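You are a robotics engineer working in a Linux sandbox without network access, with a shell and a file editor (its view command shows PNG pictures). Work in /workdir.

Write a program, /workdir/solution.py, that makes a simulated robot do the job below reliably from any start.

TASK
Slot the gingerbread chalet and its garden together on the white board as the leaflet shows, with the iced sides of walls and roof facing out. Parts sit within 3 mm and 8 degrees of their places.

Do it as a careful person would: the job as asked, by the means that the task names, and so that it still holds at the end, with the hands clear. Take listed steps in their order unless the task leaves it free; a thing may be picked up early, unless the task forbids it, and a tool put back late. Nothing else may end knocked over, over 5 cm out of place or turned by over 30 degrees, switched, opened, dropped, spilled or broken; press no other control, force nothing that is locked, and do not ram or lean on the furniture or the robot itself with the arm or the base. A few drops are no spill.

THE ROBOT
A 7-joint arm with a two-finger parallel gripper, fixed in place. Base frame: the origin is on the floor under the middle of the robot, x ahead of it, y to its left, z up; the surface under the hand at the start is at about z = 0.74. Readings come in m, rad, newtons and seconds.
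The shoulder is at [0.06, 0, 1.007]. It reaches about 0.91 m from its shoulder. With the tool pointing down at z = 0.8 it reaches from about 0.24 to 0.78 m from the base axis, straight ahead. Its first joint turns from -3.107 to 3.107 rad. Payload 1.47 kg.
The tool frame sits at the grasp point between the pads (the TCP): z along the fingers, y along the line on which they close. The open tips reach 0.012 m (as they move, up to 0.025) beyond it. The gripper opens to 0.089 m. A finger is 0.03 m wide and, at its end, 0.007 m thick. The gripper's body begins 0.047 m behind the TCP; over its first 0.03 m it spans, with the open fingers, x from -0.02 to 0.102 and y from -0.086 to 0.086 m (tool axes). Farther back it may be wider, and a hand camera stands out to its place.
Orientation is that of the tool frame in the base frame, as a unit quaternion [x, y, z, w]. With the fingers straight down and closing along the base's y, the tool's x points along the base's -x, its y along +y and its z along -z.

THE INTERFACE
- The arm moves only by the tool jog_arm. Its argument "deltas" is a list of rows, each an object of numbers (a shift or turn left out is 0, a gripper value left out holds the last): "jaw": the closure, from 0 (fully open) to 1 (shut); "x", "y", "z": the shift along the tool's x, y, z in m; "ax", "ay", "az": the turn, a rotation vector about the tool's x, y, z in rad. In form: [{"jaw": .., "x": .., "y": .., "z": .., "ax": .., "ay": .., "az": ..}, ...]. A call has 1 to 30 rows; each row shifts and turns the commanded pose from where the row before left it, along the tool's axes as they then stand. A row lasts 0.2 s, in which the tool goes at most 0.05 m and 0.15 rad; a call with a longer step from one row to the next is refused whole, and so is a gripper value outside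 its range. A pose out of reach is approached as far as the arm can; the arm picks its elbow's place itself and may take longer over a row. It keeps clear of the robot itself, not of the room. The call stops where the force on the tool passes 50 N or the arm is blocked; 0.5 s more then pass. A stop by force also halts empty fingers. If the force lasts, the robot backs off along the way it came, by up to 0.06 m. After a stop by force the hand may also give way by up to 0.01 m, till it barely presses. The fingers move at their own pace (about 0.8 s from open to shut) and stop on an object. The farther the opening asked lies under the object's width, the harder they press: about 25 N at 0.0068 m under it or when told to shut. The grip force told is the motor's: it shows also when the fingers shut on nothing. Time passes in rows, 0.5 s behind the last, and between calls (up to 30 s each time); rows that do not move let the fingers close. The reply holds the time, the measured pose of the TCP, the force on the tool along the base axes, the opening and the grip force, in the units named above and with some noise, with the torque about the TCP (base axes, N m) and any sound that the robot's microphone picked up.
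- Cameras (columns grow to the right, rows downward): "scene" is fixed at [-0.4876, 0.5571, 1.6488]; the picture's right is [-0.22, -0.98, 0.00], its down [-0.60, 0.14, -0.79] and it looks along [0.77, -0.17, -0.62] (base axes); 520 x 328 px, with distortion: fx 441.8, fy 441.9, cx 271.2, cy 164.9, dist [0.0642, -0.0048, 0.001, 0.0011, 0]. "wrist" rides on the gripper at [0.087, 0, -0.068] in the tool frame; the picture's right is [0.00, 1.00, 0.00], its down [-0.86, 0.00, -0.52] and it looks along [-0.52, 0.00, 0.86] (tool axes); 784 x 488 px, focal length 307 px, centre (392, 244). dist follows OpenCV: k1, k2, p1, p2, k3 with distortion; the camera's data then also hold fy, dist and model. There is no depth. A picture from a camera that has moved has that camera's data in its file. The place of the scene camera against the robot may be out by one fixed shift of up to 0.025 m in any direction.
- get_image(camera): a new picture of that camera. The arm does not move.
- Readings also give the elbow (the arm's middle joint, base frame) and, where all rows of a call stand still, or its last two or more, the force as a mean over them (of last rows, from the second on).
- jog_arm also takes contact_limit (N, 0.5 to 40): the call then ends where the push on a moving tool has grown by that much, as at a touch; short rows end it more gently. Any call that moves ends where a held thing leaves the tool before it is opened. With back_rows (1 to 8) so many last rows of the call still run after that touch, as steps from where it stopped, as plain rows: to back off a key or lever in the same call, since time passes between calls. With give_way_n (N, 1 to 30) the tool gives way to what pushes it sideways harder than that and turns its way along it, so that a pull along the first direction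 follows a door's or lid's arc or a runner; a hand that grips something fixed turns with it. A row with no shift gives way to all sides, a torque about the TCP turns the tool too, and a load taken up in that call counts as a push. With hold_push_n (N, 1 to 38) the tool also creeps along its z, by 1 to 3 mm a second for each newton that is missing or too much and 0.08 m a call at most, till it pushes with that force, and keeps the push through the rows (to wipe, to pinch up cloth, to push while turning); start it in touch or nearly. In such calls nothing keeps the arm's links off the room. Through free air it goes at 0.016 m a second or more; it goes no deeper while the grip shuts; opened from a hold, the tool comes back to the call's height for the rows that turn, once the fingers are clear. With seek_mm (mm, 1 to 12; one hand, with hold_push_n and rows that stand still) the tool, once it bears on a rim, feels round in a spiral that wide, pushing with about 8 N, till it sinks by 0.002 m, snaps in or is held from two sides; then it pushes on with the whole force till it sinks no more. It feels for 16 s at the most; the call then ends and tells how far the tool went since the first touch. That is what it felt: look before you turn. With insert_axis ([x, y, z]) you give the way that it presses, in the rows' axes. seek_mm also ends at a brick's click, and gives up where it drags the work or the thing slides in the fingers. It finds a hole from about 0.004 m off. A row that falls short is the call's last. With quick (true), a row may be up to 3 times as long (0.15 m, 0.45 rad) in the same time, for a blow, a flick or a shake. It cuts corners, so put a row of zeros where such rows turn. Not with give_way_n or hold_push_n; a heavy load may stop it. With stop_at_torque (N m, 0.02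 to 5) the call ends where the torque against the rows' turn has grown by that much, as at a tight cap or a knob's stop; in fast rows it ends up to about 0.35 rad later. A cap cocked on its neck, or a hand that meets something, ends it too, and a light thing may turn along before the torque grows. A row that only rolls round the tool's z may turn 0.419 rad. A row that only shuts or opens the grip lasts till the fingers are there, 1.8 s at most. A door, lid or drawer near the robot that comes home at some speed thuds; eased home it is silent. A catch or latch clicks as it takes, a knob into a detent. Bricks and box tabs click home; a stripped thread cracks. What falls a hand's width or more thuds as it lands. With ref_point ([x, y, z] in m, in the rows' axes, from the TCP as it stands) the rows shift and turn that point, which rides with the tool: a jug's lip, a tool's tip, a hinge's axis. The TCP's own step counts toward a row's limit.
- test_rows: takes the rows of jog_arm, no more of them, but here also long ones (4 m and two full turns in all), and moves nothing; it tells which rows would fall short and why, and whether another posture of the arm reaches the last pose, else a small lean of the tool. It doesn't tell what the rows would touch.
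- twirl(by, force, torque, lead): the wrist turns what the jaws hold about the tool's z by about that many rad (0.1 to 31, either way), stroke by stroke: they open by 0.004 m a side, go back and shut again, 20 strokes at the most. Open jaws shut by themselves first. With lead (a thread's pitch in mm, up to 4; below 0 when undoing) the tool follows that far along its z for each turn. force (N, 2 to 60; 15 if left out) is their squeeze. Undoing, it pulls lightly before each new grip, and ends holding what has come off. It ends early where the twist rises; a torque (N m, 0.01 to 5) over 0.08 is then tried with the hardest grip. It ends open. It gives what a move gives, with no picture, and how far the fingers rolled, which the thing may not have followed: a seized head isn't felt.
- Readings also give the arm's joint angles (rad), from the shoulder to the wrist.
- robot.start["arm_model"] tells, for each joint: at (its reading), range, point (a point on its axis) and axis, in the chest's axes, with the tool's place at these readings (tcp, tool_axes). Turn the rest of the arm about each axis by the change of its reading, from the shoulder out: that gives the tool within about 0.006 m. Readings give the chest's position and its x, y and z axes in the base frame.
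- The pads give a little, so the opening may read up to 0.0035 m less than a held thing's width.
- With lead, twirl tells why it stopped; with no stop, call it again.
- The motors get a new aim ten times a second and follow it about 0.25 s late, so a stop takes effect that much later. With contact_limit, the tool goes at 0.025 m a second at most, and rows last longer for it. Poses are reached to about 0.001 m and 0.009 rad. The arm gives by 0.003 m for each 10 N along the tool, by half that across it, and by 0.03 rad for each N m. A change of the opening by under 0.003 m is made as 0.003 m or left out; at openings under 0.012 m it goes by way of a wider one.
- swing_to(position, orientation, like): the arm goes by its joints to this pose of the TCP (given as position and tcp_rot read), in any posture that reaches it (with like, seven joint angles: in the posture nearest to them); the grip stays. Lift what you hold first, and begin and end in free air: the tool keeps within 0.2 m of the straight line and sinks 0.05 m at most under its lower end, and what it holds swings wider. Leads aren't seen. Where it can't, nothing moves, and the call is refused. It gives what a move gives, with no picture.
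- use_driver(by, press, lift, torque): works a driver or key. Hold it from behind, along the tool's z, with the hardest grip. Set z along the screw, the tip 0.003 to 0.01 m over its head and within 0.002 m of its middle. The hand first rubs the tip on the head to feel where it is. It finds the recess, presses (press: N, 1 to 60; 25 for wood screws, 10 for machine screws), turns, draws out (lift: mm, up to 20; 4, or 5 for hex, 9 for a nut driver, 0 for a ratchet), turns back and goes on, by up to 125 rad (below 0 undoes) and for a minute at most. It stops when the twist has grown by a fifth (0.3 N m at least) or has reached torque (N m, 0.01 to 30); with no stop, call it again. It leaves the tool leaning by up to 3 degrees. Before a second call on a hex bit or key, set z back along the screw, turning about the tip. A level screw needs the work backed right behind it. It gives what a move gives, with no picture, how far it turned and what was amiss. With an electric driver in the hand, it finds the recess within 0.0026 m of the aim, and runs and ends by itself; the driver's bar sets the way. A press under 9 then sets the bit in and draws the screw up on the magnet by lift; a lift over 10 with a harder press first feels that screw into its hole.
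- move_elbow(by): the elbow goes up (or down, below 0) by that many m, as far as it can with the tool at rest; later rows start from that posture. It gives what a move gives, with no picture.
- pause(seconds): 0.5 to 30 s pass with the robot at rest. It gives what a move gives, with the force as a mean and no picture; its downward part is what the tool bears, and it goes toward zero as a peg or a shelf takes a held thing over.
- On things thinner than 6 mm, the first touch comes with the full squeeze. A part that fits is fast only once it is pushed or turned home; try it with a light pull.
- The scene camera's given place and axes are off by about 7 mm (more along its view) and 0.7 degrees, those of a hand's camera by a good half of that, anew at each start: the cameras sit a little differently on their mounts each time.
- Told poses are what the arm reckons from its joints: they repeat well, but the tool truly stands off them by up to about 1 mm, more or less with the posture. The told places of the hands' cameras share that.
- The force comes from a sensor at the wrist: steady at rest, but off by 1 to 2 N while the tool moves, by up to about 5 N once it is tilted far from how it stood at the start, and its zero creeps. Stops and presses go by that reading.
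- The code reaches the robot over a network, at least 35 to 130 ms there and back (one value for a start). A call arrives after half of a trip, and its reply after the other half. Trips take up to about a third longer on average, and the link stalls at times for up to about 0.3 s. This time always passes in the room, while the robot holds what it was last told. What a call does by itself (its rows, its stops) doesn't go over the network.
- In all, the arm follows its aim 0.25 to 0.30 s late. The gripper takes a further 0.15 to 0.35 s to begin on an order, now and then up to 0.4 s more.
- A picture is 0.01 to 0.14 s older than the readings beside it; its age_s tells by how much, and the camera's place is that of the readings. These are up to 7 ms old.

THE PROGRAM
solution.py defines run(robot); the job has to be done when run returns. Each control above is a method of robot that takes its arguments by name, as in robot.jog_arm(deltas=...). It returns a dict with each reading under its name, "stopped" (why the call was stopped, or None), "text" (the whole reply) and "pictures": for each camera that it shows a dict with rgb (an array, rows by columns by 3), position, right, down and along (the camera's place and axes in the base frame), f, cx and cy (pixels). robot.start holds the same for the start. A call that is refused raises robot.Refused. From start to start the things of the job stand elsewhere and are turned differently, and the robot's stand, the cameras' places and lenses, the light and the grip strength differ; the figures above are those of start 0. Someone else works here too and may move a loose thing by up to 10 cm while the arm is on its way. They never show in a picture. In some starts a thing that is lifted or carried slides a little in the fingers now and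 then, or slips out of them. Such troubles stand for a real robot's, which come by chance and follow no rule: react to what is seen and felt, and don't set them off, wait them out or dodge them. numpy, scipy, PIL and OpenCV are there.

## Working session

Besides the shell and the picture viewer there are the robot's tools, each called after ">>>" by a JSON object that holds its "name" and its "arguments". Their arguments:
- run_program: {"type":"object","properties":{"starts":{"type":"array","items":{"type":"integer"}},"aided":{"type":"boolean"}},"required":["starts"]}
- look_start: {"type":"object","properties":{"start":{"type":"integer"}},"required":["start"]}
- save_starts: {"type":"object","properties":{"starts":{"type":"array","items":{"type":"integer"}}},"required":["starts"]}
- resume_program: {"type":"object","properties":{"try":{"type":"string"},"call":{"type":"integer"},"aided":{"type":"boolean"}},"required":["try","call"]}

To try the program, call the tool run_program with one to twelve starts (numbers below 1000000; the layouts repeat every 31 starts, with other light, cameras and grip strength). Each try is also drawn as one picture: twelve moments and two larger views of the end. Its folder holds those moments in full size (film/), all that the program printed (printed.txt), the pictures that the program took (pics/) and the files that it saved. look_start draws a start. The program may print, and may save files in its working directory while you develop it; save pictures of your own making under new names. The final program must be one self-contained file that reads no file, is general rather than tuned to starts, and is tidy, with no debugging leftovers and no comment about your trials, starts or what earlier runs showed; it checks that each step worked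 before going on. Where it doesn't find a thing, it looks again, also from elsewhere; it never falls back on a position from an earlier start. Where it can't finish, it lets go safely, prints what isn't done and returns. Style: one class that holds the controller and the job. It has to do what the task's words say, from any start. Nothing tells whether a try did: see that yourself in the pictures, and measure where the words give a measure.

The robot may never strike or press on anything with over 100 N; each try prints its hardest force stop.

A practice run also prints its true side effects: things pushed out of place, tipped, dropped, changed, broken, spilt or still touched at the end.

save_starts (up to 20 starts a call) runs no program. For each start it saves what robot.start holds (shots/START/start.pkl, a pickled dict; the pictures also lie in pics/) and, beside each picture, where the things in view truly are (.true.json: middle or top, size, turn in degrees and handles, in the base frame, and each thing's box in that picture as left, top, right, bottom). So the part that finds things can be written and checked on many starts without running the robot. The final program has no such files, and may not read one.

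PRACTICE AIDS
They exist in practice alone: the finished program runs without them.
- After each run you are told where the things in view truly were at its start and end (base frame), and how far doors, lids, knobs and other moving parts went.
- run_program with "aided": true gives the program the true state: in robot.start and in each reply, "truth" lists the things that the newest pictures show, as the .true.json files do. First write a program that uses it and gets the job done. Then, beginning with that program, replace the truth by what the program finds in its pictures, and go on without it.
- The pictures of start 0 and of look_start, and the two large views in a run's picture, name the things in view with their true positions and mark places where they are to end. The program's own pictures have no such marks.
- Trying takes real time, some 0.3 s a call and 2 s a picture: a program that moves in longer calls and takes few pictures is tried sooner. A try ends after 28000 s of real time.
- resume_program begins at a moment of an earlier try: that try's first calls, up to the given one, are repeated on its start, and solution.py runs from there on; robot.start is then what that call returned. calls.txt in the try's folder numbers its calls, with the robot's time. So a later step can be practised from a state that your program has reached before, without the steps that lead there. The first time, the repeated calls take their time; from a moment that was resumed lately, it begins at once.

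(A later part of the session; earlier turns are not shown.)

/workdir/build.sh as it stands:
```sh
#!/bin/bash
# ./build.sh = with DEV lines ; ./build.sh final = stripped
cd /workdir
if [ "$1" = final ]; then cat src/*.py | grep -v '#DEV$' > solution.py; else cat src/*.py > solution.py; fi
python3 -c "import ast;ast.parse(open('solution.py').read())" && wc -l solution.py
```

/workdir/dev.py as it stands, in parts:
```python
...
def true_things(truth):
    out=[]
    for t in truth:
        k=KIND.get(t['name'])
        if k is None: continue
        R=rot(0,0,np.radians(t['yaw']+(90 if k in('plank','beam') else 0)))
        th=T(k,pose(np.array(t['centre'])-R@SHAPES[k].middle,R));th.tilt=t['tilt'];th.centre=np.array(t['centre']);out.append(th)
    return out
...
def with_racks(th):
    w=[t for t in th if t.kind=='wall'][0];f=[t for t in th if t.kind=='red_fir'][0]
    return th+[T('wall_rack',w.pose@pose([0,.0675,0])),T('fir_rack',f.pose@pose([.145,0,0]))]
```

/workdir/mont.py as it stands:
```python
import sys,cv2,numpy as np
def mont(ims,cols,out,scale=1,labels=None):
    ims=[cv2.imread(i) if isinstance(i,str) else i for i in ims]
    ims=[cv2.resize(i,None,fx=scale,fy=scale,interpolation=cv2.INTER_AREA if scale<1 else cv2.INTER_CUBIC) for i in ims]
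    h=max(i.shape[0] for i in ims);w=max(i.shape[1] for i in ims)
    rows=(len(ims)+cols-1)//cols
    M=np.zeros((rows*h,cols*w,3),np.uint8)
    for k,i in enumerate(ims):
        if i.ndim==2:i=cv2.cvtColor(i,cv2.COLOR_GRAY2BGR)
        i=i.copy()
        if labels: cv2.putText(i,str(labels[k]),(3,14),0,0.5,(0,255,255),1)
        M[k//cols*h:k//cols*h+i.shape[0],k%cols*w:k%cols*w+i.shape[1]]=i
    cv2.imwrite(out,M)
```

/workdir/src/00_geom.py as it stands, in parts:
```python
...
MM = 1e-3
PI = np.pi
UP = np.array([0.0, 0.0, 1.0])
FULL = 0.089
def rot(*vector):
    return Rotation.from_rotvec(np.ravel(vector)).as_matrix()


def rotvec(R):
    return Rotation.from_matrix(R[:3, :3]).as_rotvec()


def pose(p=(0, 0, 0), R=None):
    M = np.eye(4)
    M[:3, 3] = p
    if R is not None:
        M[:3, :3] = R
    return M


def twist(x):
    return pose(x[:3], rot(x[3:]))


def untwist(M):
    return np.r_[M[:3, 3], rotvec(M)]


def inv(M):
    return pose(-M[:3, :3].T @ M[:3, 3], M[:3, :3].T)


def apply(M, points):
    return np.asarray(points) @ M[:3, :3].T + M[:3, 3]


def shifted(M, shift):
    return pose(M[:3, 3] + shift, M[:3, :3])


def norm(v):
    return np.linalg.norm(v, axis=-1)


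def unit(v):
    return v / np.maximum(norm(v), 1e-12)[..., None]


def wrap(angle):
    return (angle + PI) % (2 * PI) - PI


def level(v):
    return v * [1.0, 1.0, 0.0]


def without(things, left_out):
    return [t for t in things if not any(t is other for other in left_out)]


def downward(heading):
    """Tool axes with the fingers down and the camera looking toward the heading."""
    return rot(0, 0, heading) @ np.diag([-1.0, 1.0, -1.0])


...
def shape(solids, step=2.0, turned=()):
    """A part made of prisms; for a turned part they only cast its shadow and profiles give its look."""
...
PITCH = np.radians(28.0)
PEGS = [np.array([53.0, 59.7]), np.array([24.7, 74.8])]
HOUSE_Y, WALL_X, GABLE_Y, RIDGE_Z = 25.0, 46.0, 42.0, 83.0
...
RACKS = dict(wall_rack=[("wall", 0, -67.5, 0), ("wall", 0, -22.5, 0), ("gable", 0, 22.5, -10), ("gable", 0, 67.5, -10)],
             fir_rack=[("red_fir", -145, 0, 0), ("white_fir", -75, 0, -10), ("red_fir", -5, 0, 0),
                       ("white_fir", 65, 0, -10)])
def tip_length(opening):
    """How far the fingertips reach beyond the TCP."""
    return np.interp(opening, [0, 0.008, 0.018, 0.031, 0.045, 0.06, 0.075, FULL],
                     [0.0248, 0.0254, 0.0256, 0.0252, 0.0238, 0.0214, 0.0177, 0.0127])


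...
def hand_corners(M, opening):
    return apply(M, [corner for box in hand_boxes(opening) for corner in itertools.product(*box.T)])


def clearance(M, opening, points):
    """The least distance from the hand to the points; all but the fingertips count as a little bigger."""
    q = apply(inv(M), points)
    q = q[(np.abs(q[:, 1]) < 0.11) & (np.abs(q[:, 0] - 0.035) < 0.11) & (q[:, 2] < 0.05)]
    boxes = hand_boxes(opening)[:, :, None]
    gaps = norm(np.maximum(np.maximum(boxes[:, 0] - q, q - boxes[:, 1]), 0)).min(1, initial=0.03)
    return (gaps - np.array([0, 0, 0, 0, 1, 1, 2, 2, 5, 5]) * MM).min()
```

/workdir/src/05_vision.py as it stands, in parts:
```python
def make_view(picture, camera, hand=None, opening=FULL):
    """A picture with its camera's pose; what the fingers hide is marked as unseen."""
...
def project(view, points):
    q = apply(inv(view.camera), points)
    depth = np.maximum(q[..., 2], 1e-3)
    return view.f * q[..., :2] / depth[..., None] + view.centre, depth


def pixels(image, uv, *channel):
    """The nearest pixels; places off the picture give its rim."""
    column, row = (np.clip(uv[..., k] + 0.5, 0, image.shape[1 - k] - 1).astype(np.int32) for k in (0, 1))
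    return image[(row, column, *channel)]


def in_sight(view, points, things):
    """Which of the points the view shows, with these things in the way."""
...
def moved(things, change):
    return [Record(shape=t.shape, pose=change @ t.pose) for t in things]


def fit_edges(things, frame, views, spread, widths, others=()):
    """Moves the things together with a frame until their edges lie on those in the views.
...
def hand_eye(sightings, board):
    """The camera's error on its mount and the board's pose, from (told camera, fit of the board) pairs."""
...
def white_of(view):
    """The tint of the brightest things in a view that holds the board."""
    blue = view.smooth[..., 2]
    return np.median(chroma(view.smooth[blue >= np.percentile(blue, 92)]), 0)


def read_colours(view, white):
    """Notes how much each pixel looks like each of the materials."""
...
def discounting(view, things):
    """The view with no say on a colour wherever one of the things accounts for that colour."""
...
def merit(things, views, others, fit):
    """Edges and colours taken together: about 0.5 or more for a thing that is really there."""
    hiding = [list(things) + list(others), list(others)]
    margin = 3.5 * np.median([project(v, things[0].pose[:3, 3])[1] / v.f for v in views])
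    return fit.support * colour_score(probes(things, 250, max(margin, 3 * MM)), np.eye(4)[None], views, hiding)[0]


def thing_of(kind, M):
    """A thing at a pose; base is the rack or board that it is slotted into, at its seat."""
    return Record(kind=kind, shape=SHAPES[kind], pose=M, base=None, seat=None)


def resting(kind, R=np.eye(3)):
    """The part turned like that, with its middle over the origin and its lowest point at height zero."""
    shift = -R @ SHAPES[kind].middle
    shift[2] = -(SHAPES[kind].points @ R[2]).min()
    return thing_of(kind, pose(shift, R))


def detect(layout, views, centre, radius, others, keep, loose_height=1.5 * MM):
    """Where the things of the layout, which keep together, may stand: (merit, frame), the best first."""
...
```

```bash
cd /workdir
cat > src/07_kit.py <<'EOF'


def handling(width, pinch, height, depths, slides, spins, entry, short=0.0, plain=1.0):
    """How a part is gripped and fitted, from millimetres.

    The fingers close to pinch under its width, reach one of the depths below the given height and may
    slide along it.  It looks the same in so many spins, meets its seat at entry above it and may be let
    go short above it.  Plain is the share of it that icing leaves bare."""
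    return Record(width=width * MM, pinch=pinch * MM, point=UP * height * MM, depths=np.array(depths) * MM,
                  slides=np.array(slides) * MM, spins=spins, entry=entry * MM, short=short * MM, plain=plain)


HANDLING = dict(wall=handling(8, 1.5, 52, (24, 18), (0,), 2, 9),
                gable=handling(8, 1.3, 92, (33, 27), (0,), 2, 52),
                plank=handling(30.7, 2.6, 8, (6.5, 5), (0, -8, 8, -16, 16), 2, 9, 8),
                beam=handling(18, 2.2, 13, (6,), (0, -8, 8, -16, 16), 2, 9, 3),
                chimney=handling(21, 2.4, 27, (14, 9), (0, -8, 8), 4, 9),
                red_fir=handling(6, 1.7, 64, (35, 28), (0,), 2, 9),
                white_fir=handling(6, 1.7, 64, (13,), (0,), 2, 64, 16),
                toadstool=handling(26, 2.6, 21.5, (11,), (0, -8, 8), 24, 9))
SMALL = dict(chimney=np.radians(86), toadstool=np.radians(73))
ICED = ("wall", "gable")
KIT = ["wall_rack", "fir_rack", "plank", "plank", "plank", "plank", "beam", "chimney", "toadstool"]
LEAST_MERIT = dict(board=0.3, wall_rack=0.33, fir_rack=0.33, plank=0.2, beam=0.4, chimney=0.3, toadstool=0.3)


def seat(x, y, z, yaw=0.0, slope=0.0):
    return pose(np.array([x, y, z]) * MM, rot(0, slope, 0) @ rot(0, 0, yaw))


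STEPS = [("side walls", "wall", "board", [seat(s * WALL_X, HOUSE_Y, 0, s * PI / 2) for s in (-1, 1)]),
         ("gables", "gable", "wall", [seat(0, HOUSE_Y - GABLE_Y, 0), seat(0, HOUSE_Y + GABLE_Y, 0, PI)]),
         *[(f"{row} roof planks", "plank", "gable", [seat(s * x, HOUSE_Y, z, PI / 2, s * PITCH) for s in (-1, 1)])
           for row, (x, z) in zip(("lower", "upper"), PEGS)],
         ("ridge beam", "beam", "gable", [seat(0, HOUSE_Y, RIDGE_Z, PI / 2)]),
         ("chimney", "chimney", "beam", [seat(0, HOUSE_Y, RIDGE_Z + 13)]),
         ("red-dotted fir halves", "red_fir", "board", [seat(s * 97, -62, 0) for s in (-1, 1)]),
         ("white-dotted fir halves", "white_fir", "red_fir", [seat(s * 97, -62, 0, PI / 2) for s in (-1, 1)]),
         ("toadstool", "toadstool", "board", [seat(36, -72, 0)])]
PARKING = [seat(0, y, 0) for y in (-67.5, 22.5)]


def middle(thing):
    return apply(thing.pose, thing.shape.middle)


def cloud(things):
    return np.vstack([apply(t.pose, t.shape.points) for t in things] + [np.zeros((0, 3))])


def lifted(M, height):
    """The pose moved along its own z."""
    return M @ pose(UP * height)


def spins(kind):
    count = HANDLING[kind].spins
    return [rot(0, 0, 2 * PI * k / count) for k in range(count)]


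def layouts(kind):
    """The ways in which a thing may be met on the table, each a list of things in a level frame."""
    if kind in RACKS:
        rack = resting(kind)
        return [[thing_of(part, rack.pose @ seat(x, y, z)) for part, x, y, z in RACKS[kind]] + [rack]]
    return [[resting(kind)]] + ([[resting(kind, rot(0, SMALL[kind], 0))]] if kind in SMALL else [])


def slot_darkness(board, view):
    """How much darker than their surroundings the board's slots look at this pose."""
    slots = np.array([(s * x, y + dy, -1) for s in (-1, 1) for x, y, reach in ((WALL_X, HOUSE_Y, 18), (97, -62, 0))
                      for dy in (-reach, 0, reach)]) * MM
    shade = [np.log(pixels(view.smooth, project(view, apply(board, slots + [0, 0, 0] + offset))[0], 1) + 5)
             for offset in ([0, 0, 0], [0.016, 0.008, 0])]
    return np.mean(shade[1] - shade[0])


def icing_on(thing, side, views, others):
    """On how many samples a wall's or gable's face is seen, and how far its palest spots outshine the rest."""
    x, z = np.meshgrid(np.arange(-30, 30.1, 1.5), np.arange(14, 46, 1.5))
    points = apply(thing.pose, np.c_[x.ravel(), np.full(x.size, side * 4.3), z.ravel()] * MM)
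    best = (0, 0.0)
    for view in views:
        facing = side * unit(view.camera[:3, 3] - points) @ thing.pose[:3, 1] > 0.25
        shown = facing & in_sight(view, points, [thing] + others)
        if shown.sum() > best[0]:
            blue = pixels(view.smooth, project(view, points[shown])[0], 2) + 8
            best = (int(shown.sum()), np.percentile(blue, 93) / np.percentile(blue, 25))
    return best


def iced_side(thing, views, others):
    """The side of the part's y on which its icing is, or 0 if the views don't tell."""
    faces = {side: icing_on(thing, side, views, others) for side in (-1, 1)}
    side = max(faces, key=faces.get)
    count, contrast = faces[side]
    return 0 if count < 700 else side if contrast > 1.8 else -side


def grips(part):
    """The tool poses in which the fingers could take the part where it is, each with a cost."""
    way = HANDLING[part.kind]
    point, tip = apply(part.pose, way.point), tip_length(way.width)
    for spin, pitch in itertools.product(spins(part.kind), np.radians(np.arange(-70, 71, 10))):
        R = part.pose[:3, :3] @ spin @ downward(0) @ rot(0, pitch, 0)
        if abs(R[2, 1]) > 0.2 or R[2, 2] > -0.45 or (abs(pitch) > 0.4 and part.kind not in SMALL):
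            continue
        for (rank, depth), slide in itertools.product(enumerate(way.depths), way.slides):
            bite = (depth - slide * R[2, 0] - 15.5 * MM * abs(R[2, 0])) / -R[2, 2]
            if bite > 4 * MM or (bite > 0 and part.kind not in SMALL):
                cost = 3 * pitch ** 2 + 3 * (1 + R[2, 2]) + 10 * R[2, 1] ** 2 + 0.3 * rank + abs(slide) / 0.025
                yield cost, pose(point + (bite - tip) * R[:, 2] - slide * R[:, 0], R)


def squared(grip, kind):
    """A part's pose in the hand once the pads have lined it up."""
    normal = max((grip[:3, :3] @ spin[:, 1] for spin in spins(kind)), key=lambda n: n[1])
    R = rot(np.cross(normal, [0, 1, 0])) @ grip[:3, :3]
    point = HANDLING[kind].point
    return pose(apply(grip, point) * [1, 0, 1] - R @ point, R)
EOF
sed -i 's/slots + \[0, 0, 0\] + offset/slots + offset/; s/2, 9, 8),$/2, 9, 8, plain=0.6),/' src/07_kit.py
cat > src/10_motion.py <<'EOF'


SHOULDER = np.array([0.06, 0.0, 1.007])
TABLE_GUESS = 0.74
STRAIGHT = 0.645
ROOM = 4.5 * MM


def azimuth(p):
    return np.arctan2(p[1] - SHOULDER[1], p[0] - SHOULDER[0])


def radius_of(p):
    return norm(level(p - SHOULDER))


def polar(az, radius, z):
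    return np.array([SHOULDER[0] + radius * np.cos(az), SHOULDER[1] + radius * np.sin(az), z])


def lean_and_heading(R):
    """Splits tool axes into a lean (rotation vector) and the heading of the upright tool."""
    axis = np.array([R[1, 2], -R[0, 2], 0.0])
    lean = unit(axis) * np.arctan2(norm(axis), -R[2, 2])
    x = rot(-lean) @ R[:3, 0]
    return lean, np.arctan2(-x[1], -x[0])


def winding(M):
    """The heading counted from the outward direction; the last joint is centred at pi."""
    return (lean_and_heading(M)[1] - azimuth(M[:3, 3])) % (2 * PI)


def stretch(M):
    """Distance from the shoulder to the wrist at this tool pose; the arm is straight at 0.65."""
    flange = M[:3, 3] - 0.247 * M[:3, 2] - SHOULDER
    along = flange @ M[:3, 2]
    return np.hypot(along, norm(flange - along * M[:3, 2]) - 0.076)


def within_reach(M):
    """The pose, drawn toward the robot as far as the arm needs."""
    while stretch(M) > STRAIGHT - 5 * MM and radius_of(M[:3, 3]) > 0.3:
        M = shifted(M, -2 * MM * unit(level(M[:3, 3] - SHOULDER)))
    return M


def strain(M):
    """How awkward a tool pose is for the arm; infinite if it is out of reach."""
    if stretch(M) > STRAIGHT:
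        return np.inf
    cramp = 0.22 - min(radius_of(p) for p in apply(M, [(0, 0, -0.25), (0.1, 0, -0.07)]))
    return sum(max(0.0, x) ** 2 for x in ((stretch(M) - 0.61) / 0.025, (abs(winding(M) - PI) - 2.0) / 0.55, cramp / 0.05))


class Trouble(Exception):
    """A step did not work out."""


class ChaletBuilder:
    def __init__(self, robot):
        self.robot = robot
        self.things, self.board, self.missing = [], None, []
        self.held, self.grip = None, None
        self.note(robot.start)
        self.aim = self.tool.copy()
        self.mount = inv(self.tool) @ self.told_camera(robot.start["pictures"]["wrist"])
        self.mount_error = np.eye(4)
        self.table = TABLE_GUESS
        self.white = None

    # ------------------------------------------------------------------ moving

    def note(self, reply):
        self.reply = reply
        self.tool = pose(reply["position"], Rotation.from_quat(reply["tcp_rot"]).as_matrix())
        self.opening, self.squeeze = reply["opening"], reply["finger_force"]
        self.force = np.array(reply.get("mean force", reply["ft_force"]))
        self.joints = np.array(reply["joint angles"])
        if self.held is not None:
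            self.held.pose = self.tool @ self.grip

    def rows(self, path, step, turn):
        """Rows that lead from the commanded pose through the poses of the path, and where each ends."""
        rows, ends, at = [], [], self.aim
        for goal in path:
            shift, spin = goal[:3, 3] - at[:3, 3], rotvec(inv(at) @ goal)
            count = max(1, int(np.ceil(max(norm(shift) / step, norm(spin) / turn) - 1e-6)))
            for _ in range(count):
                rows.append(dict(zip(("x", "y", "z", "ax", "ay", "az"),
                                     map(float, np.r_[shift @ at[:3, :3], spin] / count))))
                at = pose(at[:3, 3] + shift / count, at[:3, :3] @ rot(spin / count))
                ends.append(at)
        return rows, ends

    def move(self, *path, step=0.04, turn=0.14, limit=None, settle=0):
        """Follows the path; False if a touch, a lost part or the arm's reach ended it early."""
        rows, ends = self.rows(path, step, turn)
        rows, ends = rows + [{}] * settle, ends + ends[-1:] * settle
        options = {} if limit is None else dict(contact_limit=float(limit))
        for first in range(0, len(rows), 30):
            self.note(self.robot.jog_arm(deltas=rows[first:first + 30], **options))
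            self.aim = ends[first:first + 30][-1]
            if self.reply["stopped"] or "out of reach" in self.reply["text"]:
                self.log('EARLY', self.reply["stopped"], [l for l in self.reply["text"].split('\n') if 'reach' in l])  #DEV
                self.aim = self.tool.copy()
                return False
        return True

    def set_jaw(self, opening):
        self.note(self.robot.jog_arm(deltas=[dict(jaw=float(np.clip(1 - opening / FULL, 0, 1)))]))

    def rest(self):
        self.note(self.robot.pause(seconds=0.5))

    def trim(self, goal, tolerance=0.35 * MM, rounds=6):
        """Corrects the command until the measured pose is on the goal, across the tool above all."""
        for _ in range(rounds):
            error = untwist(inv(self.tool) @ goal)
            if norm(error[:2]) < tolerance and abs(error[2]) < 3 * tolerance and norm(error[3:]) < 0.007:
                return
            error[:3] *= 0.75 if norm(error[:3]) < 2 * MM else 1.0
            error[3:] *= np.abs(error[3:]) > 0.003
            if not self.move(self.aim @ twist(error), step=0.01):
                return

    def creep(self, goal, limit):
        """Goes straight to the goal in short steps, yielding sideways, until the push passes the limit.

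        Returns the distance that is left."""
        self.rest()
        free, end = self.force, goal[:3, 3].copy()
        way = goal[:3, 2] if norm(end - self.tool[:3, 3]) < MM else unit(end - self.tool[:3, 3])
        for _ in range(int(norm(end - self.tool[:3, 3]) / MM) + 8):
            left, load = (end - self.tool[:3, 3]) @ way, self.force - free
            side = load - (load @ way) * way
            self.log('  creep', left * 1000, (end - self.tool[:3, 3] - left * way) * 1000, load, self.squeeze)  #DEV
            if left < 0.2 * MM or -load @ way > limit:
                break
            if norm(side) > 0.7:
                end += 0.15 * MM * np.clip(side, -2, 2)
            off = end - self.tool[:3, 3] - left * way
            if not self.move(shifted(self.aim, min(left + 0.2 * MM, MM) * way + 0.5 * off)):
                break
        return (end - self.tool[:3, 3]) @ way

    def hang(self, M):
        """How far the hand and what it holds reach below the TCP at this pose."""
        points = [hand_corners(M, self.opening)]
        if self.held is not None:
            points.append(apply(M @ self.grip, self.held.shape.points))
        return M[2, 3] - np.vstack(points)[:, 2].min()

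    def safe_height(self, goal):
        """The height at which the hand can go from here to the goal over everything on the table."""
        top = cloud(without(self.things, [self.held]))[:, 2].max(initial=self.table + 0.105)
        return top + 0.025 + max(self.hang(self.aim), self.hang(goal))

    def route(self, goal, height):
        """Up and round the robot to above the goal; the last joint never passes its stop."""
        start = self.aim
        (lean0, _), (lean1, _) = lean_and_heading(start), lean_and_heading(goal)
        turn0, turn1 = winding(start), winding(goal)
        if abs(self.joints[6]) > PI / 2:
            turn0 = PI - self.joints[6] + wrap(turn0 - PI + self.joints[6])
        a, b = (np.array([azimuth(M[:3, 3]), radius_of(M[:3, 3]), max(M[2, 3], height), turn, *lean])
                for M, turn, lean in ((start, turn0, lean0), (goal, turn1, lean1)))
        d = b - a
        count = int(np.ceil(max(np.hypot(d[0] * max(a[1], b[1]), norm(d[1:3])) / 0.039,
                                (abs(d[0] + d[3]) + norm(d[4:])) / 0.135, 1)))
        return [within_reach(pose(polar(*s[:3]), rot(s[4:]) @ downward(s[0] + s[3])))
                for s in a + np.linspace(0, 1, count + 1)[:, None] * d]

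    def travel(self, goal):
        """Goes over everything to above the goal."""
        if not self.move(*self.route(goal, self.safe_height(goal)), settle=2):
            raise Trouble("the arm was stopped on its way")

    def descend(self, goal):
        """Goes to a pose that should be free, stopping at a touch."""
        if not self.move(goal, step=0.01, limit=4, settle=1):
            raise Trouble("something is in the way")

    def take_posture(self):
        """Brings the arm to its plain posture, elbow up, with the camera on the far side."""
        here = self.tool[:3, 3]
        self.move(within_reach(shifted(self.aim, UP * max(0.0, self.table + 0.33 - here[2]))))
        az = azimuth(here)
        goal = pose(polar(az, 0.42, self.table + 0.33), downward(az + PI))
        self.note(self.robot.swing_to(position=goal[:3, 3].tolist(),
                                      orientation=Rotation.from_matrix(goal[:3, :3]).as_quat().tolist(),
                                      like=[float(az), 0.0, 0.0, 1.8, 0.0, 1.4, 0.0]))
        self.aim = goal

    def log(self, *a):  #DEV
        with open('log.txt', 'a') as f:  #DEV
            print(self.reply['t'], *[np.round(x, 2) if isinstance(x, (np.ndarray, float)) else x for x in a], file=f)  #DEV

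    def versus(self, thing):  #DEV
        names = dict(wall='side wall', gable='gable', plank='plank', beam='beam', red_fir='red-dot', white_fir='white-dot', chimney='chimney', toadstool='toadstool', board='board')  #DEV
        true = [t for t in self.reply.get('truth') or [] if names.get(thing.kind, '?') in t['name']]  #DEV
        if not true: return '?'  #DEV
        t = min(true, key=lambda t: norm(middle(thing) - t['centre']))  #DEV
        return f"err {np.round((middle(thing) - t['centre']) * 1000, 1)} tilt {t['tilt']} yaw {t['yaw']}"  #DEV
EOF
cat > src/20_look.py <<'EOF'

    # ------------------------------------------------------------------ seeing

    @staticmethod
    def told_camera(picture):
        u, _, v = np.linalg.svd(np.c_[picture["right"], picture["down"], picture["along"]])
        return pose(picture["position"], u @ v)

    def look(self):
        self.note(self.robot.get_image(camera="wrist"))
        picture = self.reply["pictures"]["wrist"]
        view = make_view(picture, self.told_camera(picture) @ self.mount_error, self.tool, self.opening)
        if self.white is None:
            self.white = white_of(view)
        self.shots = getattr(self, 'shots', 0) + 1  #DEV
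        __import__('pickle').dump(dict(rgb=view.rgb, f=view.f, cx=view.centre[0], cy=view.centre[1], camera=view.camera, tool=self.tool, opening=self.opening, white=self.white, truth=self.reply.get('truth'), things=[(t.kind, t.pose, t is self.held, t.base and t.base.kind) for t in self.things]), open(f'view{self.shots:03d}.pkl', 'wb'))  #DEV
        self.log('view', self.shots)  #DEV
        return read_colours(view, self.white)

    def look_at(self, point, distance, turn, tilt):
        """A view of the point from that far; tilt 0 keeps the tool upright, more tilt looks further outward."""
        R = downward(azimuth(point) + turn) @ rot(0, tilt, 0)
        goal = within_reach(pose(point - distance * R @ self.mount[:3, 2] - R @ self.mount[:3, 3], R))
        self.travel(goal)
        return self.look()

    def close_views(self, point):
        """Views of a place from both sides and from the robot's side."""
        near = radius_of(point) < 0.42
        return [self.look_at(point, 0.26, turn, tilt)
                for turn, tilt in ((PI / 2, 0.1), (PI, 0.0 if near else 1.0), (1.5 * PI, 0.1))]

    def group(self, thing):
        """The thing with all that is slotted together with it; the rack or board comes last."""
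        root = thing.base or thing
        return [t for t in self.things if t.base is root] + [root]

    def shift(self, things, change):
        for thing in things:
            thing.pose = change @ thing.pose

    def sight_board(self):
        """The board's rough place, from the fixed camera or else from a sweep of the wrist camera."""
        centre = polar(0, 0, self.table)
        for az in (None, -1.0, -0.3, 0.4, 1.1, 1.8):
            views = [] if az is None else [self.look_at(polar(az, 0.45, self.table), 0.45, PI, 0.45)]
            picture = self.robot.get_image(camera="scene")["pictures"]["scene"]
            self.white = None
            for view in [make_view(picture, self.told_camera(picture))] + views:
                found = detect(layouts("board")[0], [read_colours(view, white_of(view))], centre, 0.75, [], 4, 0.01)
                if found and found[0][0] > LEAST_MERIT["board"]:
                    return found[0][1][:3, 3]
        raise Trouble("the board is not in sight")

    def find_board(self):
        """Looks at the board from above and tells its front from its back by the slots."""
        place = self.sight_board()
        view = self.look_at(place, 0.30, PI, 0.2)
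        layout = layouts("board")[0]
        found = detect(layout, [view], place, 0.15, [], 3, 0.01)
        if not found or found[0][0] < LEAST_MERIT["board"]:
            raise Trouble("the board is not where it was seen")
        ways = [found[0][1] @ layout[0].pose @ pose(R=rot(0, 0, yaw)) for yaw in (0, PI)]
        self.log('board', found[0][0], [round(slot_darkness(M, view), 2) for M in ways])  #DEV
        self.board = thing_of("board", max(ways, key=lambda M: slot_darkness(M, view)))
        self.things = [self.board]
        return view

    def calibrate(self, views):
        """Finds how the camera really sits on the hand from the views that show the board."""
        sightings = []
        for view in views:
            fit = fit_edges([self.board], self.board.pose, [view], [0.012] * 3 + [0.02] * 3,
                            [0.02, 0.014, 0.007, 0.003, MM])
            fit = fit_edges(moved([self.board], fit.change), fit.frame, [view], [0.02] * 3 + [0.05] * 3, [MM, MM])
            fit.seen = inv(view.camera) @ fit.frame
            if fit.count > 120 and fit.support > 0.6:
                sightings.append((view.camera, fit))
        if len(sightings) < 4:
            raise Trouble("too few views show the board")
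        error, board, misfit = hand_eye(sightings, self.board.pose)
        self.log('calibrated', untwist(error) * 1000, misfit)  #DEV
        if np.median(misfit) > 2.5:
            raise Trouble("the views of the board disagree")
        self.mount_error = self.mount_error @ error
        for view in views:
            view.camera = view.camera @ error
        self.board.pose = board
        self.table = board[2, 3] - 16.5 * MM

    def survey(self):
        """Calibrates the camera and finds all the parts."""
        views = [self.find_board()]
        centre = self.board.pose[:3, 3]
        az = azimuth(centre)
        for point, distance, turn, tilt in ((centre, 0.24, 1.5 * PI, 0.0),
                                            (polar(az - 0.4, 0.52, self.table), 0.38, 1.5 * PI, 0.45),
                                            (polar(az - 0.75, 0.50, self.table), 0.38, PI, 0.55),
                                            (centre, 0.24, PI / 2, 0.45),
                                            (polar(az + 0.35, 0.52, self.table), 0.38, PI / 2, 0.45),
                                            (polar(az + 0.65, 0.48, self.table), 0.38, PI, 0.55),
                                            (polar(az - 0.1, 0.60, self.table), 0.38, PI, 0.7)):
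            views.append(self.look_at(point, distance, turn, tilt))
        self.calibrate(views)
        self.missing = [layouts(kind) for kind in KIT]
        self.search(views, centre, 0.65)
        self.sweep()
        self.read_icing(views)
        for t in self.things: self.log(t.kind, middle(t), self.versus(t))  #DEV

    def candidates(self, ways, views, centre, radius):
        """Where the views suggest that a missing thing is: (merit, its things), the best first."""
        kind, found = ways[0][-1].kind, []
        rise = 3 * MM if kind in SMALL else 0.0
        for layout in ways:
            keep = 4 if len(layout) > 1 else 14 if radius > 0.2 else 6
            for score, frame in detect(layout, views, np.r_[centre[:2], self.table + rise], radius, self.things,
                                       keep, 1.5 * MM + 1.5 * rise):
                found.append((score / LEAST_MERIT[kind], [thing_of(t.kind, frame @ t.pose) for t in layout]))
        return sorted(found, key=lambda entry: -entry[0])

    def adopt(self, things):
        """Adds a found thing, with what is slotted into it, to the known ones."""
        root = things[-1]
        for part in things[:-1]:
            part.base = root
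        self.things += things

    def search(self, views, centre, radius, second_looks=3):
        """Searches the views for the missing things; doubtful sightings and small parts get a closer look."""
        for ways in list(self.missing):
            kind = ways[0][-1].kind
            found = [(score, things) for score, things in self.candidates(ways, views, centre, radius)
                     if not any(t.kind == kind and norm(middle(t) - middle(things[-1])) < 0.028 for t in self.things)]
            tried = []
            for score, things in found:
                place = middle(things[-1])
                if score < 0.35 or len(tried) >= second_looks:
                    break
                if any(norm(place - other) < 0.04 for other in tried):
                    continue
                self.log('search', kind, score, place)  #DEV
                if score < 1.25 or kind in SMALL:
                    tried.append(place)
                    score, things = (self.candidates(ways, self.close_views(place), place, 0.06) + [(0, None)])[0]
                    self.log('  close', score)  #DEV
                if score > 1:
                    self.adopt(things)
                    self.missing = without(self.missing, [ways])
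                    break

    def sweep(self):
        """Looks over the whole table, piece by piece, as long as something is missing."""
        az = azimuth(self.board.pose[:3, 3])
        for offset, (radius, tilt) in itertools.product((-0.4, 0.1, -0.9, 0.6, 1.1, -1.4), ((0.7, 0.9), (0.36, 0.3))):
            if not self.missing:
                return
            point = polar(az + offset, radius, self.table)
            self.search([self.look_at(point, 0.33, PI + side, tilt) for side in (-0.4, 0.4)], point, 0.3, 1)

    def read_icing(self, views):
        """Turns each wall and gable, as it is known, so that its iced face is on its -y side."""
        unread = [t for t in self.things if t.kind in ICED]
        for aside in (None, 0.09, -0.09):
            if aside is not None and unread:
                rack = unread[0].base.pose
                turn = (np.arctan2(rack[1, 1], rack[0, 1]) - azimuth(rack[:3, 3]) - PI / 2) % PI + PI / 2
                views = [self.look_at(apply(rack, [aside, 0, 0.02]), 0.3, turn, -0.15)]
            for part in list(unread):
                side = iced_side(part, views, without(self.things, [part]))
                self.log('icing', part.kind, side, [np.round(icing_on(part, s, views, without(self.things, [part])), 1) for s in (-1, 1)])  #DEV
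                if side:
                    part.pose = part.pose @ pose(R=rot(0, 0, PI * (side > 0)))
                    unread = without(unread, [part])

    def track(self, thing, view, reach=5 * MM):
        """Refines where a thing is, with its group; False if the view doesn't show it near there."""
        group = self.group(thing)
        others = without(self.things, group)
        frame = pose(middle(group[-1]))
        fit = fit_edges(group, frame, [view], [reach / 2, reach / 2, 0.7 * MM, 0.003, 0.003, 0.03],
                        [reach, reach / 2, 1.5 * MM, MM], others)
        score = merit(moved(group, fit.change), [discounting(view, others)], others, fit) / LEAST_MERIT[group[-1].kind]
        self.log('track', group[-1].kind, untwist(inv(frame) @ fit.frame) * 1000, fit.count, fit.support, score)  #DEV
        if fit.support < 0.6 or score < 0.6:
            return False
        self.shift(group, fit.change)
        return True

    def lose(self, thing):
        """Moves a thing that is no longer where it was to the missing ones and looks for it."""
        group = self.group(thing)
        root, place = group[-1], middle(group[-1])
        self.things = without(self.things, group)
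        frame = root.pose @ inv(resting(root.kind).pose)
        self.missing.append([[thing_of(t.kind, inv(frame) @ t.pose) for t in group]] if len(group) > 1
                            else layouts(root.kind))
        self.search(self.close_views(place), place, 0.18)
        self.sweep()

    def measure_grip(self, view):
        """Refines how the held part sits in the fingers; False if the view doesn't show it there."""
        part = self.held
        frame = self.tool @ pose(UP * (tip_length(self.opening) - 0.008))
        fit = fit_edges([part], frame, [view], [1.5 * MM, 0.7 * MM, 1.5 * MM, 0.008, 0.02, 0.008],
                        [3 * MM, 1.5 * MM, MM, MM], without(self.things, [part]))
        self.log('grip', untwist(inv(frame) @ fit.frame) * 1000, fit.count, fit.support)  #DEV
        part.pose = fit.change @ part.pose
        self.grip = inv(self.tool) @ part.pose
        return fit.support > 0.5

    def measure_seat(self, view, base, anchor, place):
        """Where a seat of the board or rack is, going by the parts that will carry the new one."""
        if not self.track(base, view):
            raise Trouble(f"the {base.kind} is not where it was")
        frame = base.pose @ place
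        carriers = [t for t in self.things if t.base is base and t.kind == anchor
                    and norm(t.pose[:3, 3] - frame[:3, 3]) < 0.11]
        if not carriers:
            return frame
        fit = fit_edges(carriers, frame, [view], [0.5 * MM] * 3 + [0.004] * 3, [1.5 * MM, MM],
                        without(self.things, carriers))
        self.log('anchor', untwist(inv(frame) @ fit.frame) * 1000, fit.count, fit.support)  #DEV
        return fit.frame
EOF
cat > src/30_plan.py <<'EOF'

    # ------------------------------------------------------------------ planning

    def plan(self, part, base, seats):
        """The best way to take the part to one of the seats, or None."""
        way = HANDLING[part.kind]
        others = without(self.things, [part])
        around, scene = cloud(self.things), cloud(others)
        around = around[norm(around - middle(part)) < 0.2]
        known = cv2.convexHull(cloud(self.things)[::5, :2].astype(np.float32))
        opening = way.width + 2 * ROOM

        def trespass(M):
            """A cost for a hand that sticks out of the area in which the table is known to be clear."""
            corners = apply(M, list(itertools.product((-0.04, 0.11), (-0.06, 0.06), (-0.06,))))
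            return (max(0, *(-cv2.pointPolygonTest(known, tuple(map(float, c[:2])), True) for c in corners)) / 0.06) ** 2

        def crowding(M, points, axis, least):
            gap = min(clearance(shifted(M, axis * back), opening, points) for back in (0, 0.015, 0.04))
            low = hand_corners(M, opening)[:, 2] - self.table
            if gap < least or low.min() < 0.5 * MM or low[16:].min() < 4 * MM:
                return np.inf
            return (max(0.0, 4 * MM - gap) / (2 * MM)) ** 2

        turns = [np.eye(3)] if part.kind in ICED else spins(part.kind)
        best = Record(cost=np.inf, take=None)
        options = sorted(((cost + strain(M), k, M) for k, (cost, M) in enumerate(grips(part))), key=lambda o: o[:2])
        for cost, _, take in options:
            if cost >= best.cost:
                break
            cost += trespass(take) + crowding(take, around, UP, MM)
            grip = inv(take) @ part.pose
            ends = [(place, turn, base.pose @ place @ pose(R=turn) @ inv(grip)) for place in seats for turn in turns
                    if cost < best.cost]
            for total, k in sorted((cost + strain(end[2]), k) for k, end in enumerate(ends)):
                if total >= best.cost:
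                    break
                place, turn, put = ends[k]
                axis, near = (base.pose @ place)[:3, 2], scene[norm(scene - put[:3, 3]) < 0.2]
                for short in np.arange(0, way.short + MM / 2, MM):
                    squeeze = crowding(shifted(put, axis * short), near, axis, 0.4 * MM)
                    if squeeze < np.inf:
                        total += min(squeeze, 1.5) + trespass(put) + short / (4 * MM)
                        if total < best.cost:
                            best = Record(cost=total, part=part, take=take, base=base, seat=place,
                                          turn=pose(R=turn), short=short)
                        break
        return None if best.take is None else best
EOF
cat > src/40_job.py <<'EOF'

    # ------------------------------------------------------------------ handling

    def clasp(self, part):
        """Closes on a part just hard enough to carry it; all the parts are soft."""
        way = HANDLING[part.kind]
        for extra in (0.0, 0.6 * MM, 1.2 * MM):
            self.set_jaw(way.width - way.pinch - extra)
            self.rest()
            self.log('clasp', self.opening * 1000, self.squeeze, self.force)  #DEV
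            if self.squeeze > 2.0:
                return
            self.set_jaw(way.width + 4 * MM)
        raise Trouble(f"the fingers found no {part.kind}")

    def pick(self, part, base, seats):
        """Takes the part in the way that suits one of the seats; returns that plan."""
        way = HANDLING[part.kind]
        plan = self.plan(part, base, seats)
        self.set_jaw(way.width + 2 * ROOM)
        self.travel(plan.take)
        for height in (0.05, 0.0):
            if not self.track(part, self.look()):
                self.lose(part)
                raise Trouble(f"the {part.kind} is not where it was")
            take = part.pose @ inv(plan.grip) if hasattr(plan, 'grip') else None
        return plan
EOF
echo ok
```

```text
ok
```

```bash
cd /workdir && python3 - <<'EOF'
s=open('src/30_plan.py').read()
s=s.replace("best = Record(cost=np.inf, take=None)","best = Record(cost=np.inf)")
s=s.replace("part=part, take=take, base=base","part=part, grip=grip, base=base")
s=s.replace("return None if best.take is None else best","return best if best.cost < np.inf else None")
open('src/30_plan.py','w').write(s)
EOF
cat > src/40_job.py <<'EOF'

    # ------------------------------------------------------------------ handling

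    def clasp(self, part):
        """Closes on a part just hard enough to carry it; all the parts are soft."""
        way = HANDLING[part.kind]
        for extra in (0.0, 0.6 * MM, 1.2 * MM):
            self.set_jaw(way.width - way.pinch - extra)
            self.rest()
            self.log('clasp', self.opening * 1000, self.squeeze, self.force)  #DEV
            if self.squeeze > 2.0:
                return
            self.set_jaw(way.width + 4 * MM)
        raise Trouble(f"the fingers found no {part.kind}")

    def check_hold(self):
        if self.squeeze < 0.8 or self.reply["stopped"]:
            self.rest()
            if self.squeeze < 0.8:
                raise Trouble(f"the {self.held.kind} slipped out of the fingers")

    def pick(self, plan):
        part = plan.part
        self.set_jaw(HANDLING[part.kind].width + 2 * ROOM)
        self.travel(part.pose @ inv(plan.grip))
        for close in (False, True):
            if not self.track(part, self.look()):
                self.lose(part)
                raise Trouble(f"the {part.kind} was not where it had been")
            self.log('  pick', self.versus(part))  #DEV
            take = part.pose @ inv(plan.grip)
            over = cloud([part])[:, 2].max() - hand_corners(take, self.opening)[:, 2].min() + 0.02
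            self.descend(shifted(take, UP * 3 * MM) if close else within_reach(shifted(take, UP * over)))
        self.trim(shifted(take, UP * 3 * MM), 0.5 * MM)
        if self.creep(take, -UP, 2.0) > 0.5 * MM:
            self.move(shifted(self.aim, UP * 1.5 * MM))
        self.clasp(part)
        self.held, self.grip, part.base = part, squared(inv(self.tool) @ part.pose, part.kind), None
        if not self.move(shifted(self.aim, UP * 0.018), step=0.004, limit=5):
            self.check_hold()
            raise Trouble(f"the {part.kind} does not come free")
        self.check_hold()

    def place(self, plan, anchor):
        part, way = plan.part, HANDLING[plan.part.kind]

        def above(height):
            return lifted(frame, height) @ plan.turn @ inv(self.grip)

        frame = plan.base.pose @ plan.seat
        self.travel(above(way.entry + 0.025))
        for gap in (0.02, 0.004, 0.003):
            self.check_hold()
            view = self.look()
            self.measure_grip(view)
            frame = self.measure_seat(view, plan.base, anchor, plan.seat)
            self.log('  held', self.versus(part), 'board', self.versus(plan.base), 'to go', untwist(inv(frame @ plan.turn) @ part.pose) * 1000)  #DEV
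            self.descend(above(way.entry + gap))
            if gap < 0.01:
                self.trim(above(way.entry + gap))
        left = self.creep(above(plan.short - MM), -frame[:3, 2], 2.5)
        view = self.look()
        self.measure_grip(view)
        frame = self.measure_seat(view, plan.base, anchor, plan.seat)
        self.log('  down', left * 1000, self.versus(part), untwist(inv(frame @ plan.turn) @ part.pose) * 1000)  #DEV
        self.move(shifted(self.aim, frame[:3, 2] * 0.8 * MM))
        self.set_jaw(way.width + 7 * MM)
        self.held, part.base, part.seat = None, plan.base, plan.seat @ plan.turn
        part.pose = plan.base.pose @ part.seat
        self.move(shifted(self.aim, frame[:3, 2] * 0.05), step=0.01, settle=1)
        view = self.look()
        frame = self.measure_seat(view, plan.base, anchor, plan.seat)
        fit = fit_edges([thing_of(part.kind, frame @ plan.turn)], frame, [view], [MM, MM, 4 * MM, 0.03, 0.03, 0.01],
                        [4 * MM, 2 * MM, MM], without(self.things, [part]))
        self.log('  PLACED', part.kind, self.versus(part), untwist(inv(frame) @ fit.frame) * 1000, fit.support)  #DEV

    # ------------------------------------------------------------------ the job

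    def build(self):
        self.take_posture()
        self.set_jaw(0.012)
        self.survey()
        for name, kind, anchor, seats in STEPS:
            free = list(seats)
            while free:
                parts = [t for t in self.things if t.kind == kind and t.base is not self.board]
                plans = [p for p in (self.plan(part, self.board, free) for part in parts) if p]
                plan = min(plans, key=lambda p: p.cost)
                self.log('PLAN', kind, plan.cost, plan.short * 1000, untwist(plan.grip), [round(p.cost, 1) for p in plans])  #DEV
                self.pick(plan)
                self.place(plan, anchor)
                free = without(free, [plan.seat])


def run(robot):
    ChaletBuilder(robot).build()
EOF
python3 - <<'EOF'
s=open('/workdir/src/10_motion.py').read()
s=s.replace('''    def creep(self, goal, limit):
        """Goes straight to the goal in short steps, yielding sideways, until the push passes the limit.''','''    def creep(self, goal, way, limit):
        """Goes along the way to the goal in short steps, yielding sideways, until the push passes the limit.''')
s=s.replace('''        way = goal[:3, 2] if norm(end - self.tool[:3, 3]) < MM else unit(end - self.tool[:3, 3])
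''','')
open('/workdir/src/10_motion.py','w').write(s)
EOF
cat > t8.py <<'EOF'
# offline planner test on the true layouts
exec(open('/workdir/dev.py').read())
import json
def scene(k):
    t=json.load(open(glob.glob(f'/workdir/shots/{k}/pics/*scene.true.json')[0]))['things']
    th=[]
    for x in with_racks(true_things(t)):
        y=thing_of(x.kind,x.pose);y.tilt=getattr(x,'tilt',0)
        if y.tilt>45:
            lay=layouts(x.kind)[1][0];y.pose=pose(np.r_[x.centre[:2],.74],x.pose[:3,:3])@lay.pose
        th.append(y)
    b=ChaletBuilder.__new__(ChaletBuilder);b.things=th;b.board=th[0];b.table=.74;b.held=None
    return b
if __name__=='__main__':
  for k in map(int,sys.argv[1:]):
    b=scene(k);line=f'{k}: ';t0=time.time()
    for name,kind,anchor,seats in STEPS:
        free=list(seats)
        while free:
            parts=[t for t in b.things if t.kind==kind and t.base is not b.board]
            plans=[p for p in (b.plan(t,b.board,free) for t in parts) if p]
            if plans:
                p=min(plans,key=lambda p:p.cost);take=p.part.pose@inv(p.grip)
                line+=f'{kind[:2]} {p.cost:.1f}'+(f'/s{p.short*1000:.0f}' if p.short else '')+(f'/p{np.degrees(np.arccos(-take[2,2])):.0f}' if take[2,2]>-.999 else '')+' '
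                part,st,turn=p.part,p.seat,p.turn
            else: line+=f'{kind[:2]} NONE ';part,st,turn=parts[0],free[0],np.eye(4)
            part.base=b.board;part.pose=b.board.pose@st@turn;free=without(free,[st])
    print(line,f'[{time.time()-t0:.0f}s]',flush=True)
EOF
./build.sh && python3 t8.py 0 1 2 3 4 5 6 7 8 9
```

```text
1262 solution.pyTraceback (most recent call last):
  File "/workdir/t8.py", line 2, in <module>
    exec(open('/workdir/dev.py').read())
    ~~~~^^^^^^^^^^^^^^^^^^^^^^^^^^^^^^^^
  File "<string>", line 2, in <module>
  File "<string>", line 4
    @staticmethod
IndentationError: unexpected indent
```

```bash
cd /workdir && sed -i "s|^for _f in sorted.*|exec(compile(''.join(open(_f).read() for _f in sorted(glob.glob('/workdir/src/*.py'))),'/workdir/solution.py','exec'))|" dev.py && python3 t8.py 0 1 2 3 4 5 6 7 8 9
```

```text
0: wa 0.2 wa 0.9/p20 ga 0.0 ga 0.0 pl 0.0 pl 0.0 pl 3.6/s6/p10 pl 4.0/s6/p10 be 3.9/p20 ch 0.1/p10 re 0.3 re 1.4/p10 wh 5.0/s12/p10 wh 5.1/s12/p10 to 3.2/p20  [65s]
1: wa 0.3 wa 0.9/p20 ga 0.0 ga 0.0 pl 0.1 pl 0.2/p10 pl 3.4/s6 pl 3.9/s6/p10 be 1.9 ch 0.0 re 0.3 re 0.7/p10 wh 5.0/s12/p10 wh 5.2/s12/p10 to 2.9/p20  [58s]
2: wa 0.2 wa 0.9/p20 ga 0.0 ga 0.8/p10 pl 0.0 pl 0.3/p10 pl 3.3/s6 pl 3.5/s6/p10 be NONE ch 0.9/p10 re 0.3 re 0.8 wh 4.9/s12/p10 wh 5.2/s12/p10 to 1.8/p10  [31s]
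3: wa 0.5 wa 0.9/p20 ga 0.0 ga 0.1 pl 0.0 pl 0.0 pl 3.0/s6 pl 3.7/s6 be 1.7 ch 5.0/p26 re 0.3 re 1.5/p10 wh 5.0/s12/p10 wh 5.2/s12/p10 to 8.4/p20  [20s]
4: wa 0.3 wa 0.9/p20 ga 0.0 ga 0.0 pl 0.0 pl 0.0 pl 3.0/s6 pl 3.9/s6 be 2.2 ch 6.0/p36 re 0.7/p10 re 1.2/p10 wh 5.0/s12/p10 wh 5.0/s12/p10 to 3.3/p20  [76s]
5: wa 0.7 wa 0.9/p20 ga 0.1 ga 0.2 pl 0.0 pl 0.0 pl 3.4/s6 pl 5.9/s6/p10 be 2.6/p10 ch 0.9 re 0.2 re 0.7 wh 4.7/s12/p10 wh 5.0/s12/p10 to 3.3/p20  [44s]
6: wa 0.6 wa 0.9/p20 ga 0.1 ga 0.1 pl 0.0 pl 0.4 pl 3.5/s6 pl 3.6/s6 be 1.7 ch 2.5/p20 re 0.3 re 1.7/p20 wh 5.0/s12/p10 wh 5.2/s12/p10 to 3.2/p20  [69s]
7: wa 0.2 wa 0.9/p20 ga 0.0 ga 0.8/p10 pl 0.0 pl 0.0 pl 3.6/s6/p10 pl 3.9/s6 be 2.8/p20 ch NONE re 0.4 re 1.4/p10 wh 5.0/s12/p10 wh 5.2/s12/p10 to 1.1/p20  [27s]
8: wa 0.4 wa 0.9/p20 ga 0.0 ga 0.0 pl 0.0 pl 0.1 pl 3.5/s6 pl 3.9/s6/p10 be 2.3/p10 ch 0.3/p10 re 0.3 re 0.8/p10 wh 4.9/s12/p10 wh 5.0/s12/p10 to 8.0/p53  [15s]
9: wa 0.2 wa 0.9/p20 ga 0.0 ga 0.0 pl 0.0 pl 0.0 pl 3.1/s6 pl 3.8/s6 be 2.5/p10 ch NONE re 0.7 re 2.2/p20 wh 5.0/s12/p10 wh 5.2/s11/p20 to 8.7/p23  [19s]
```

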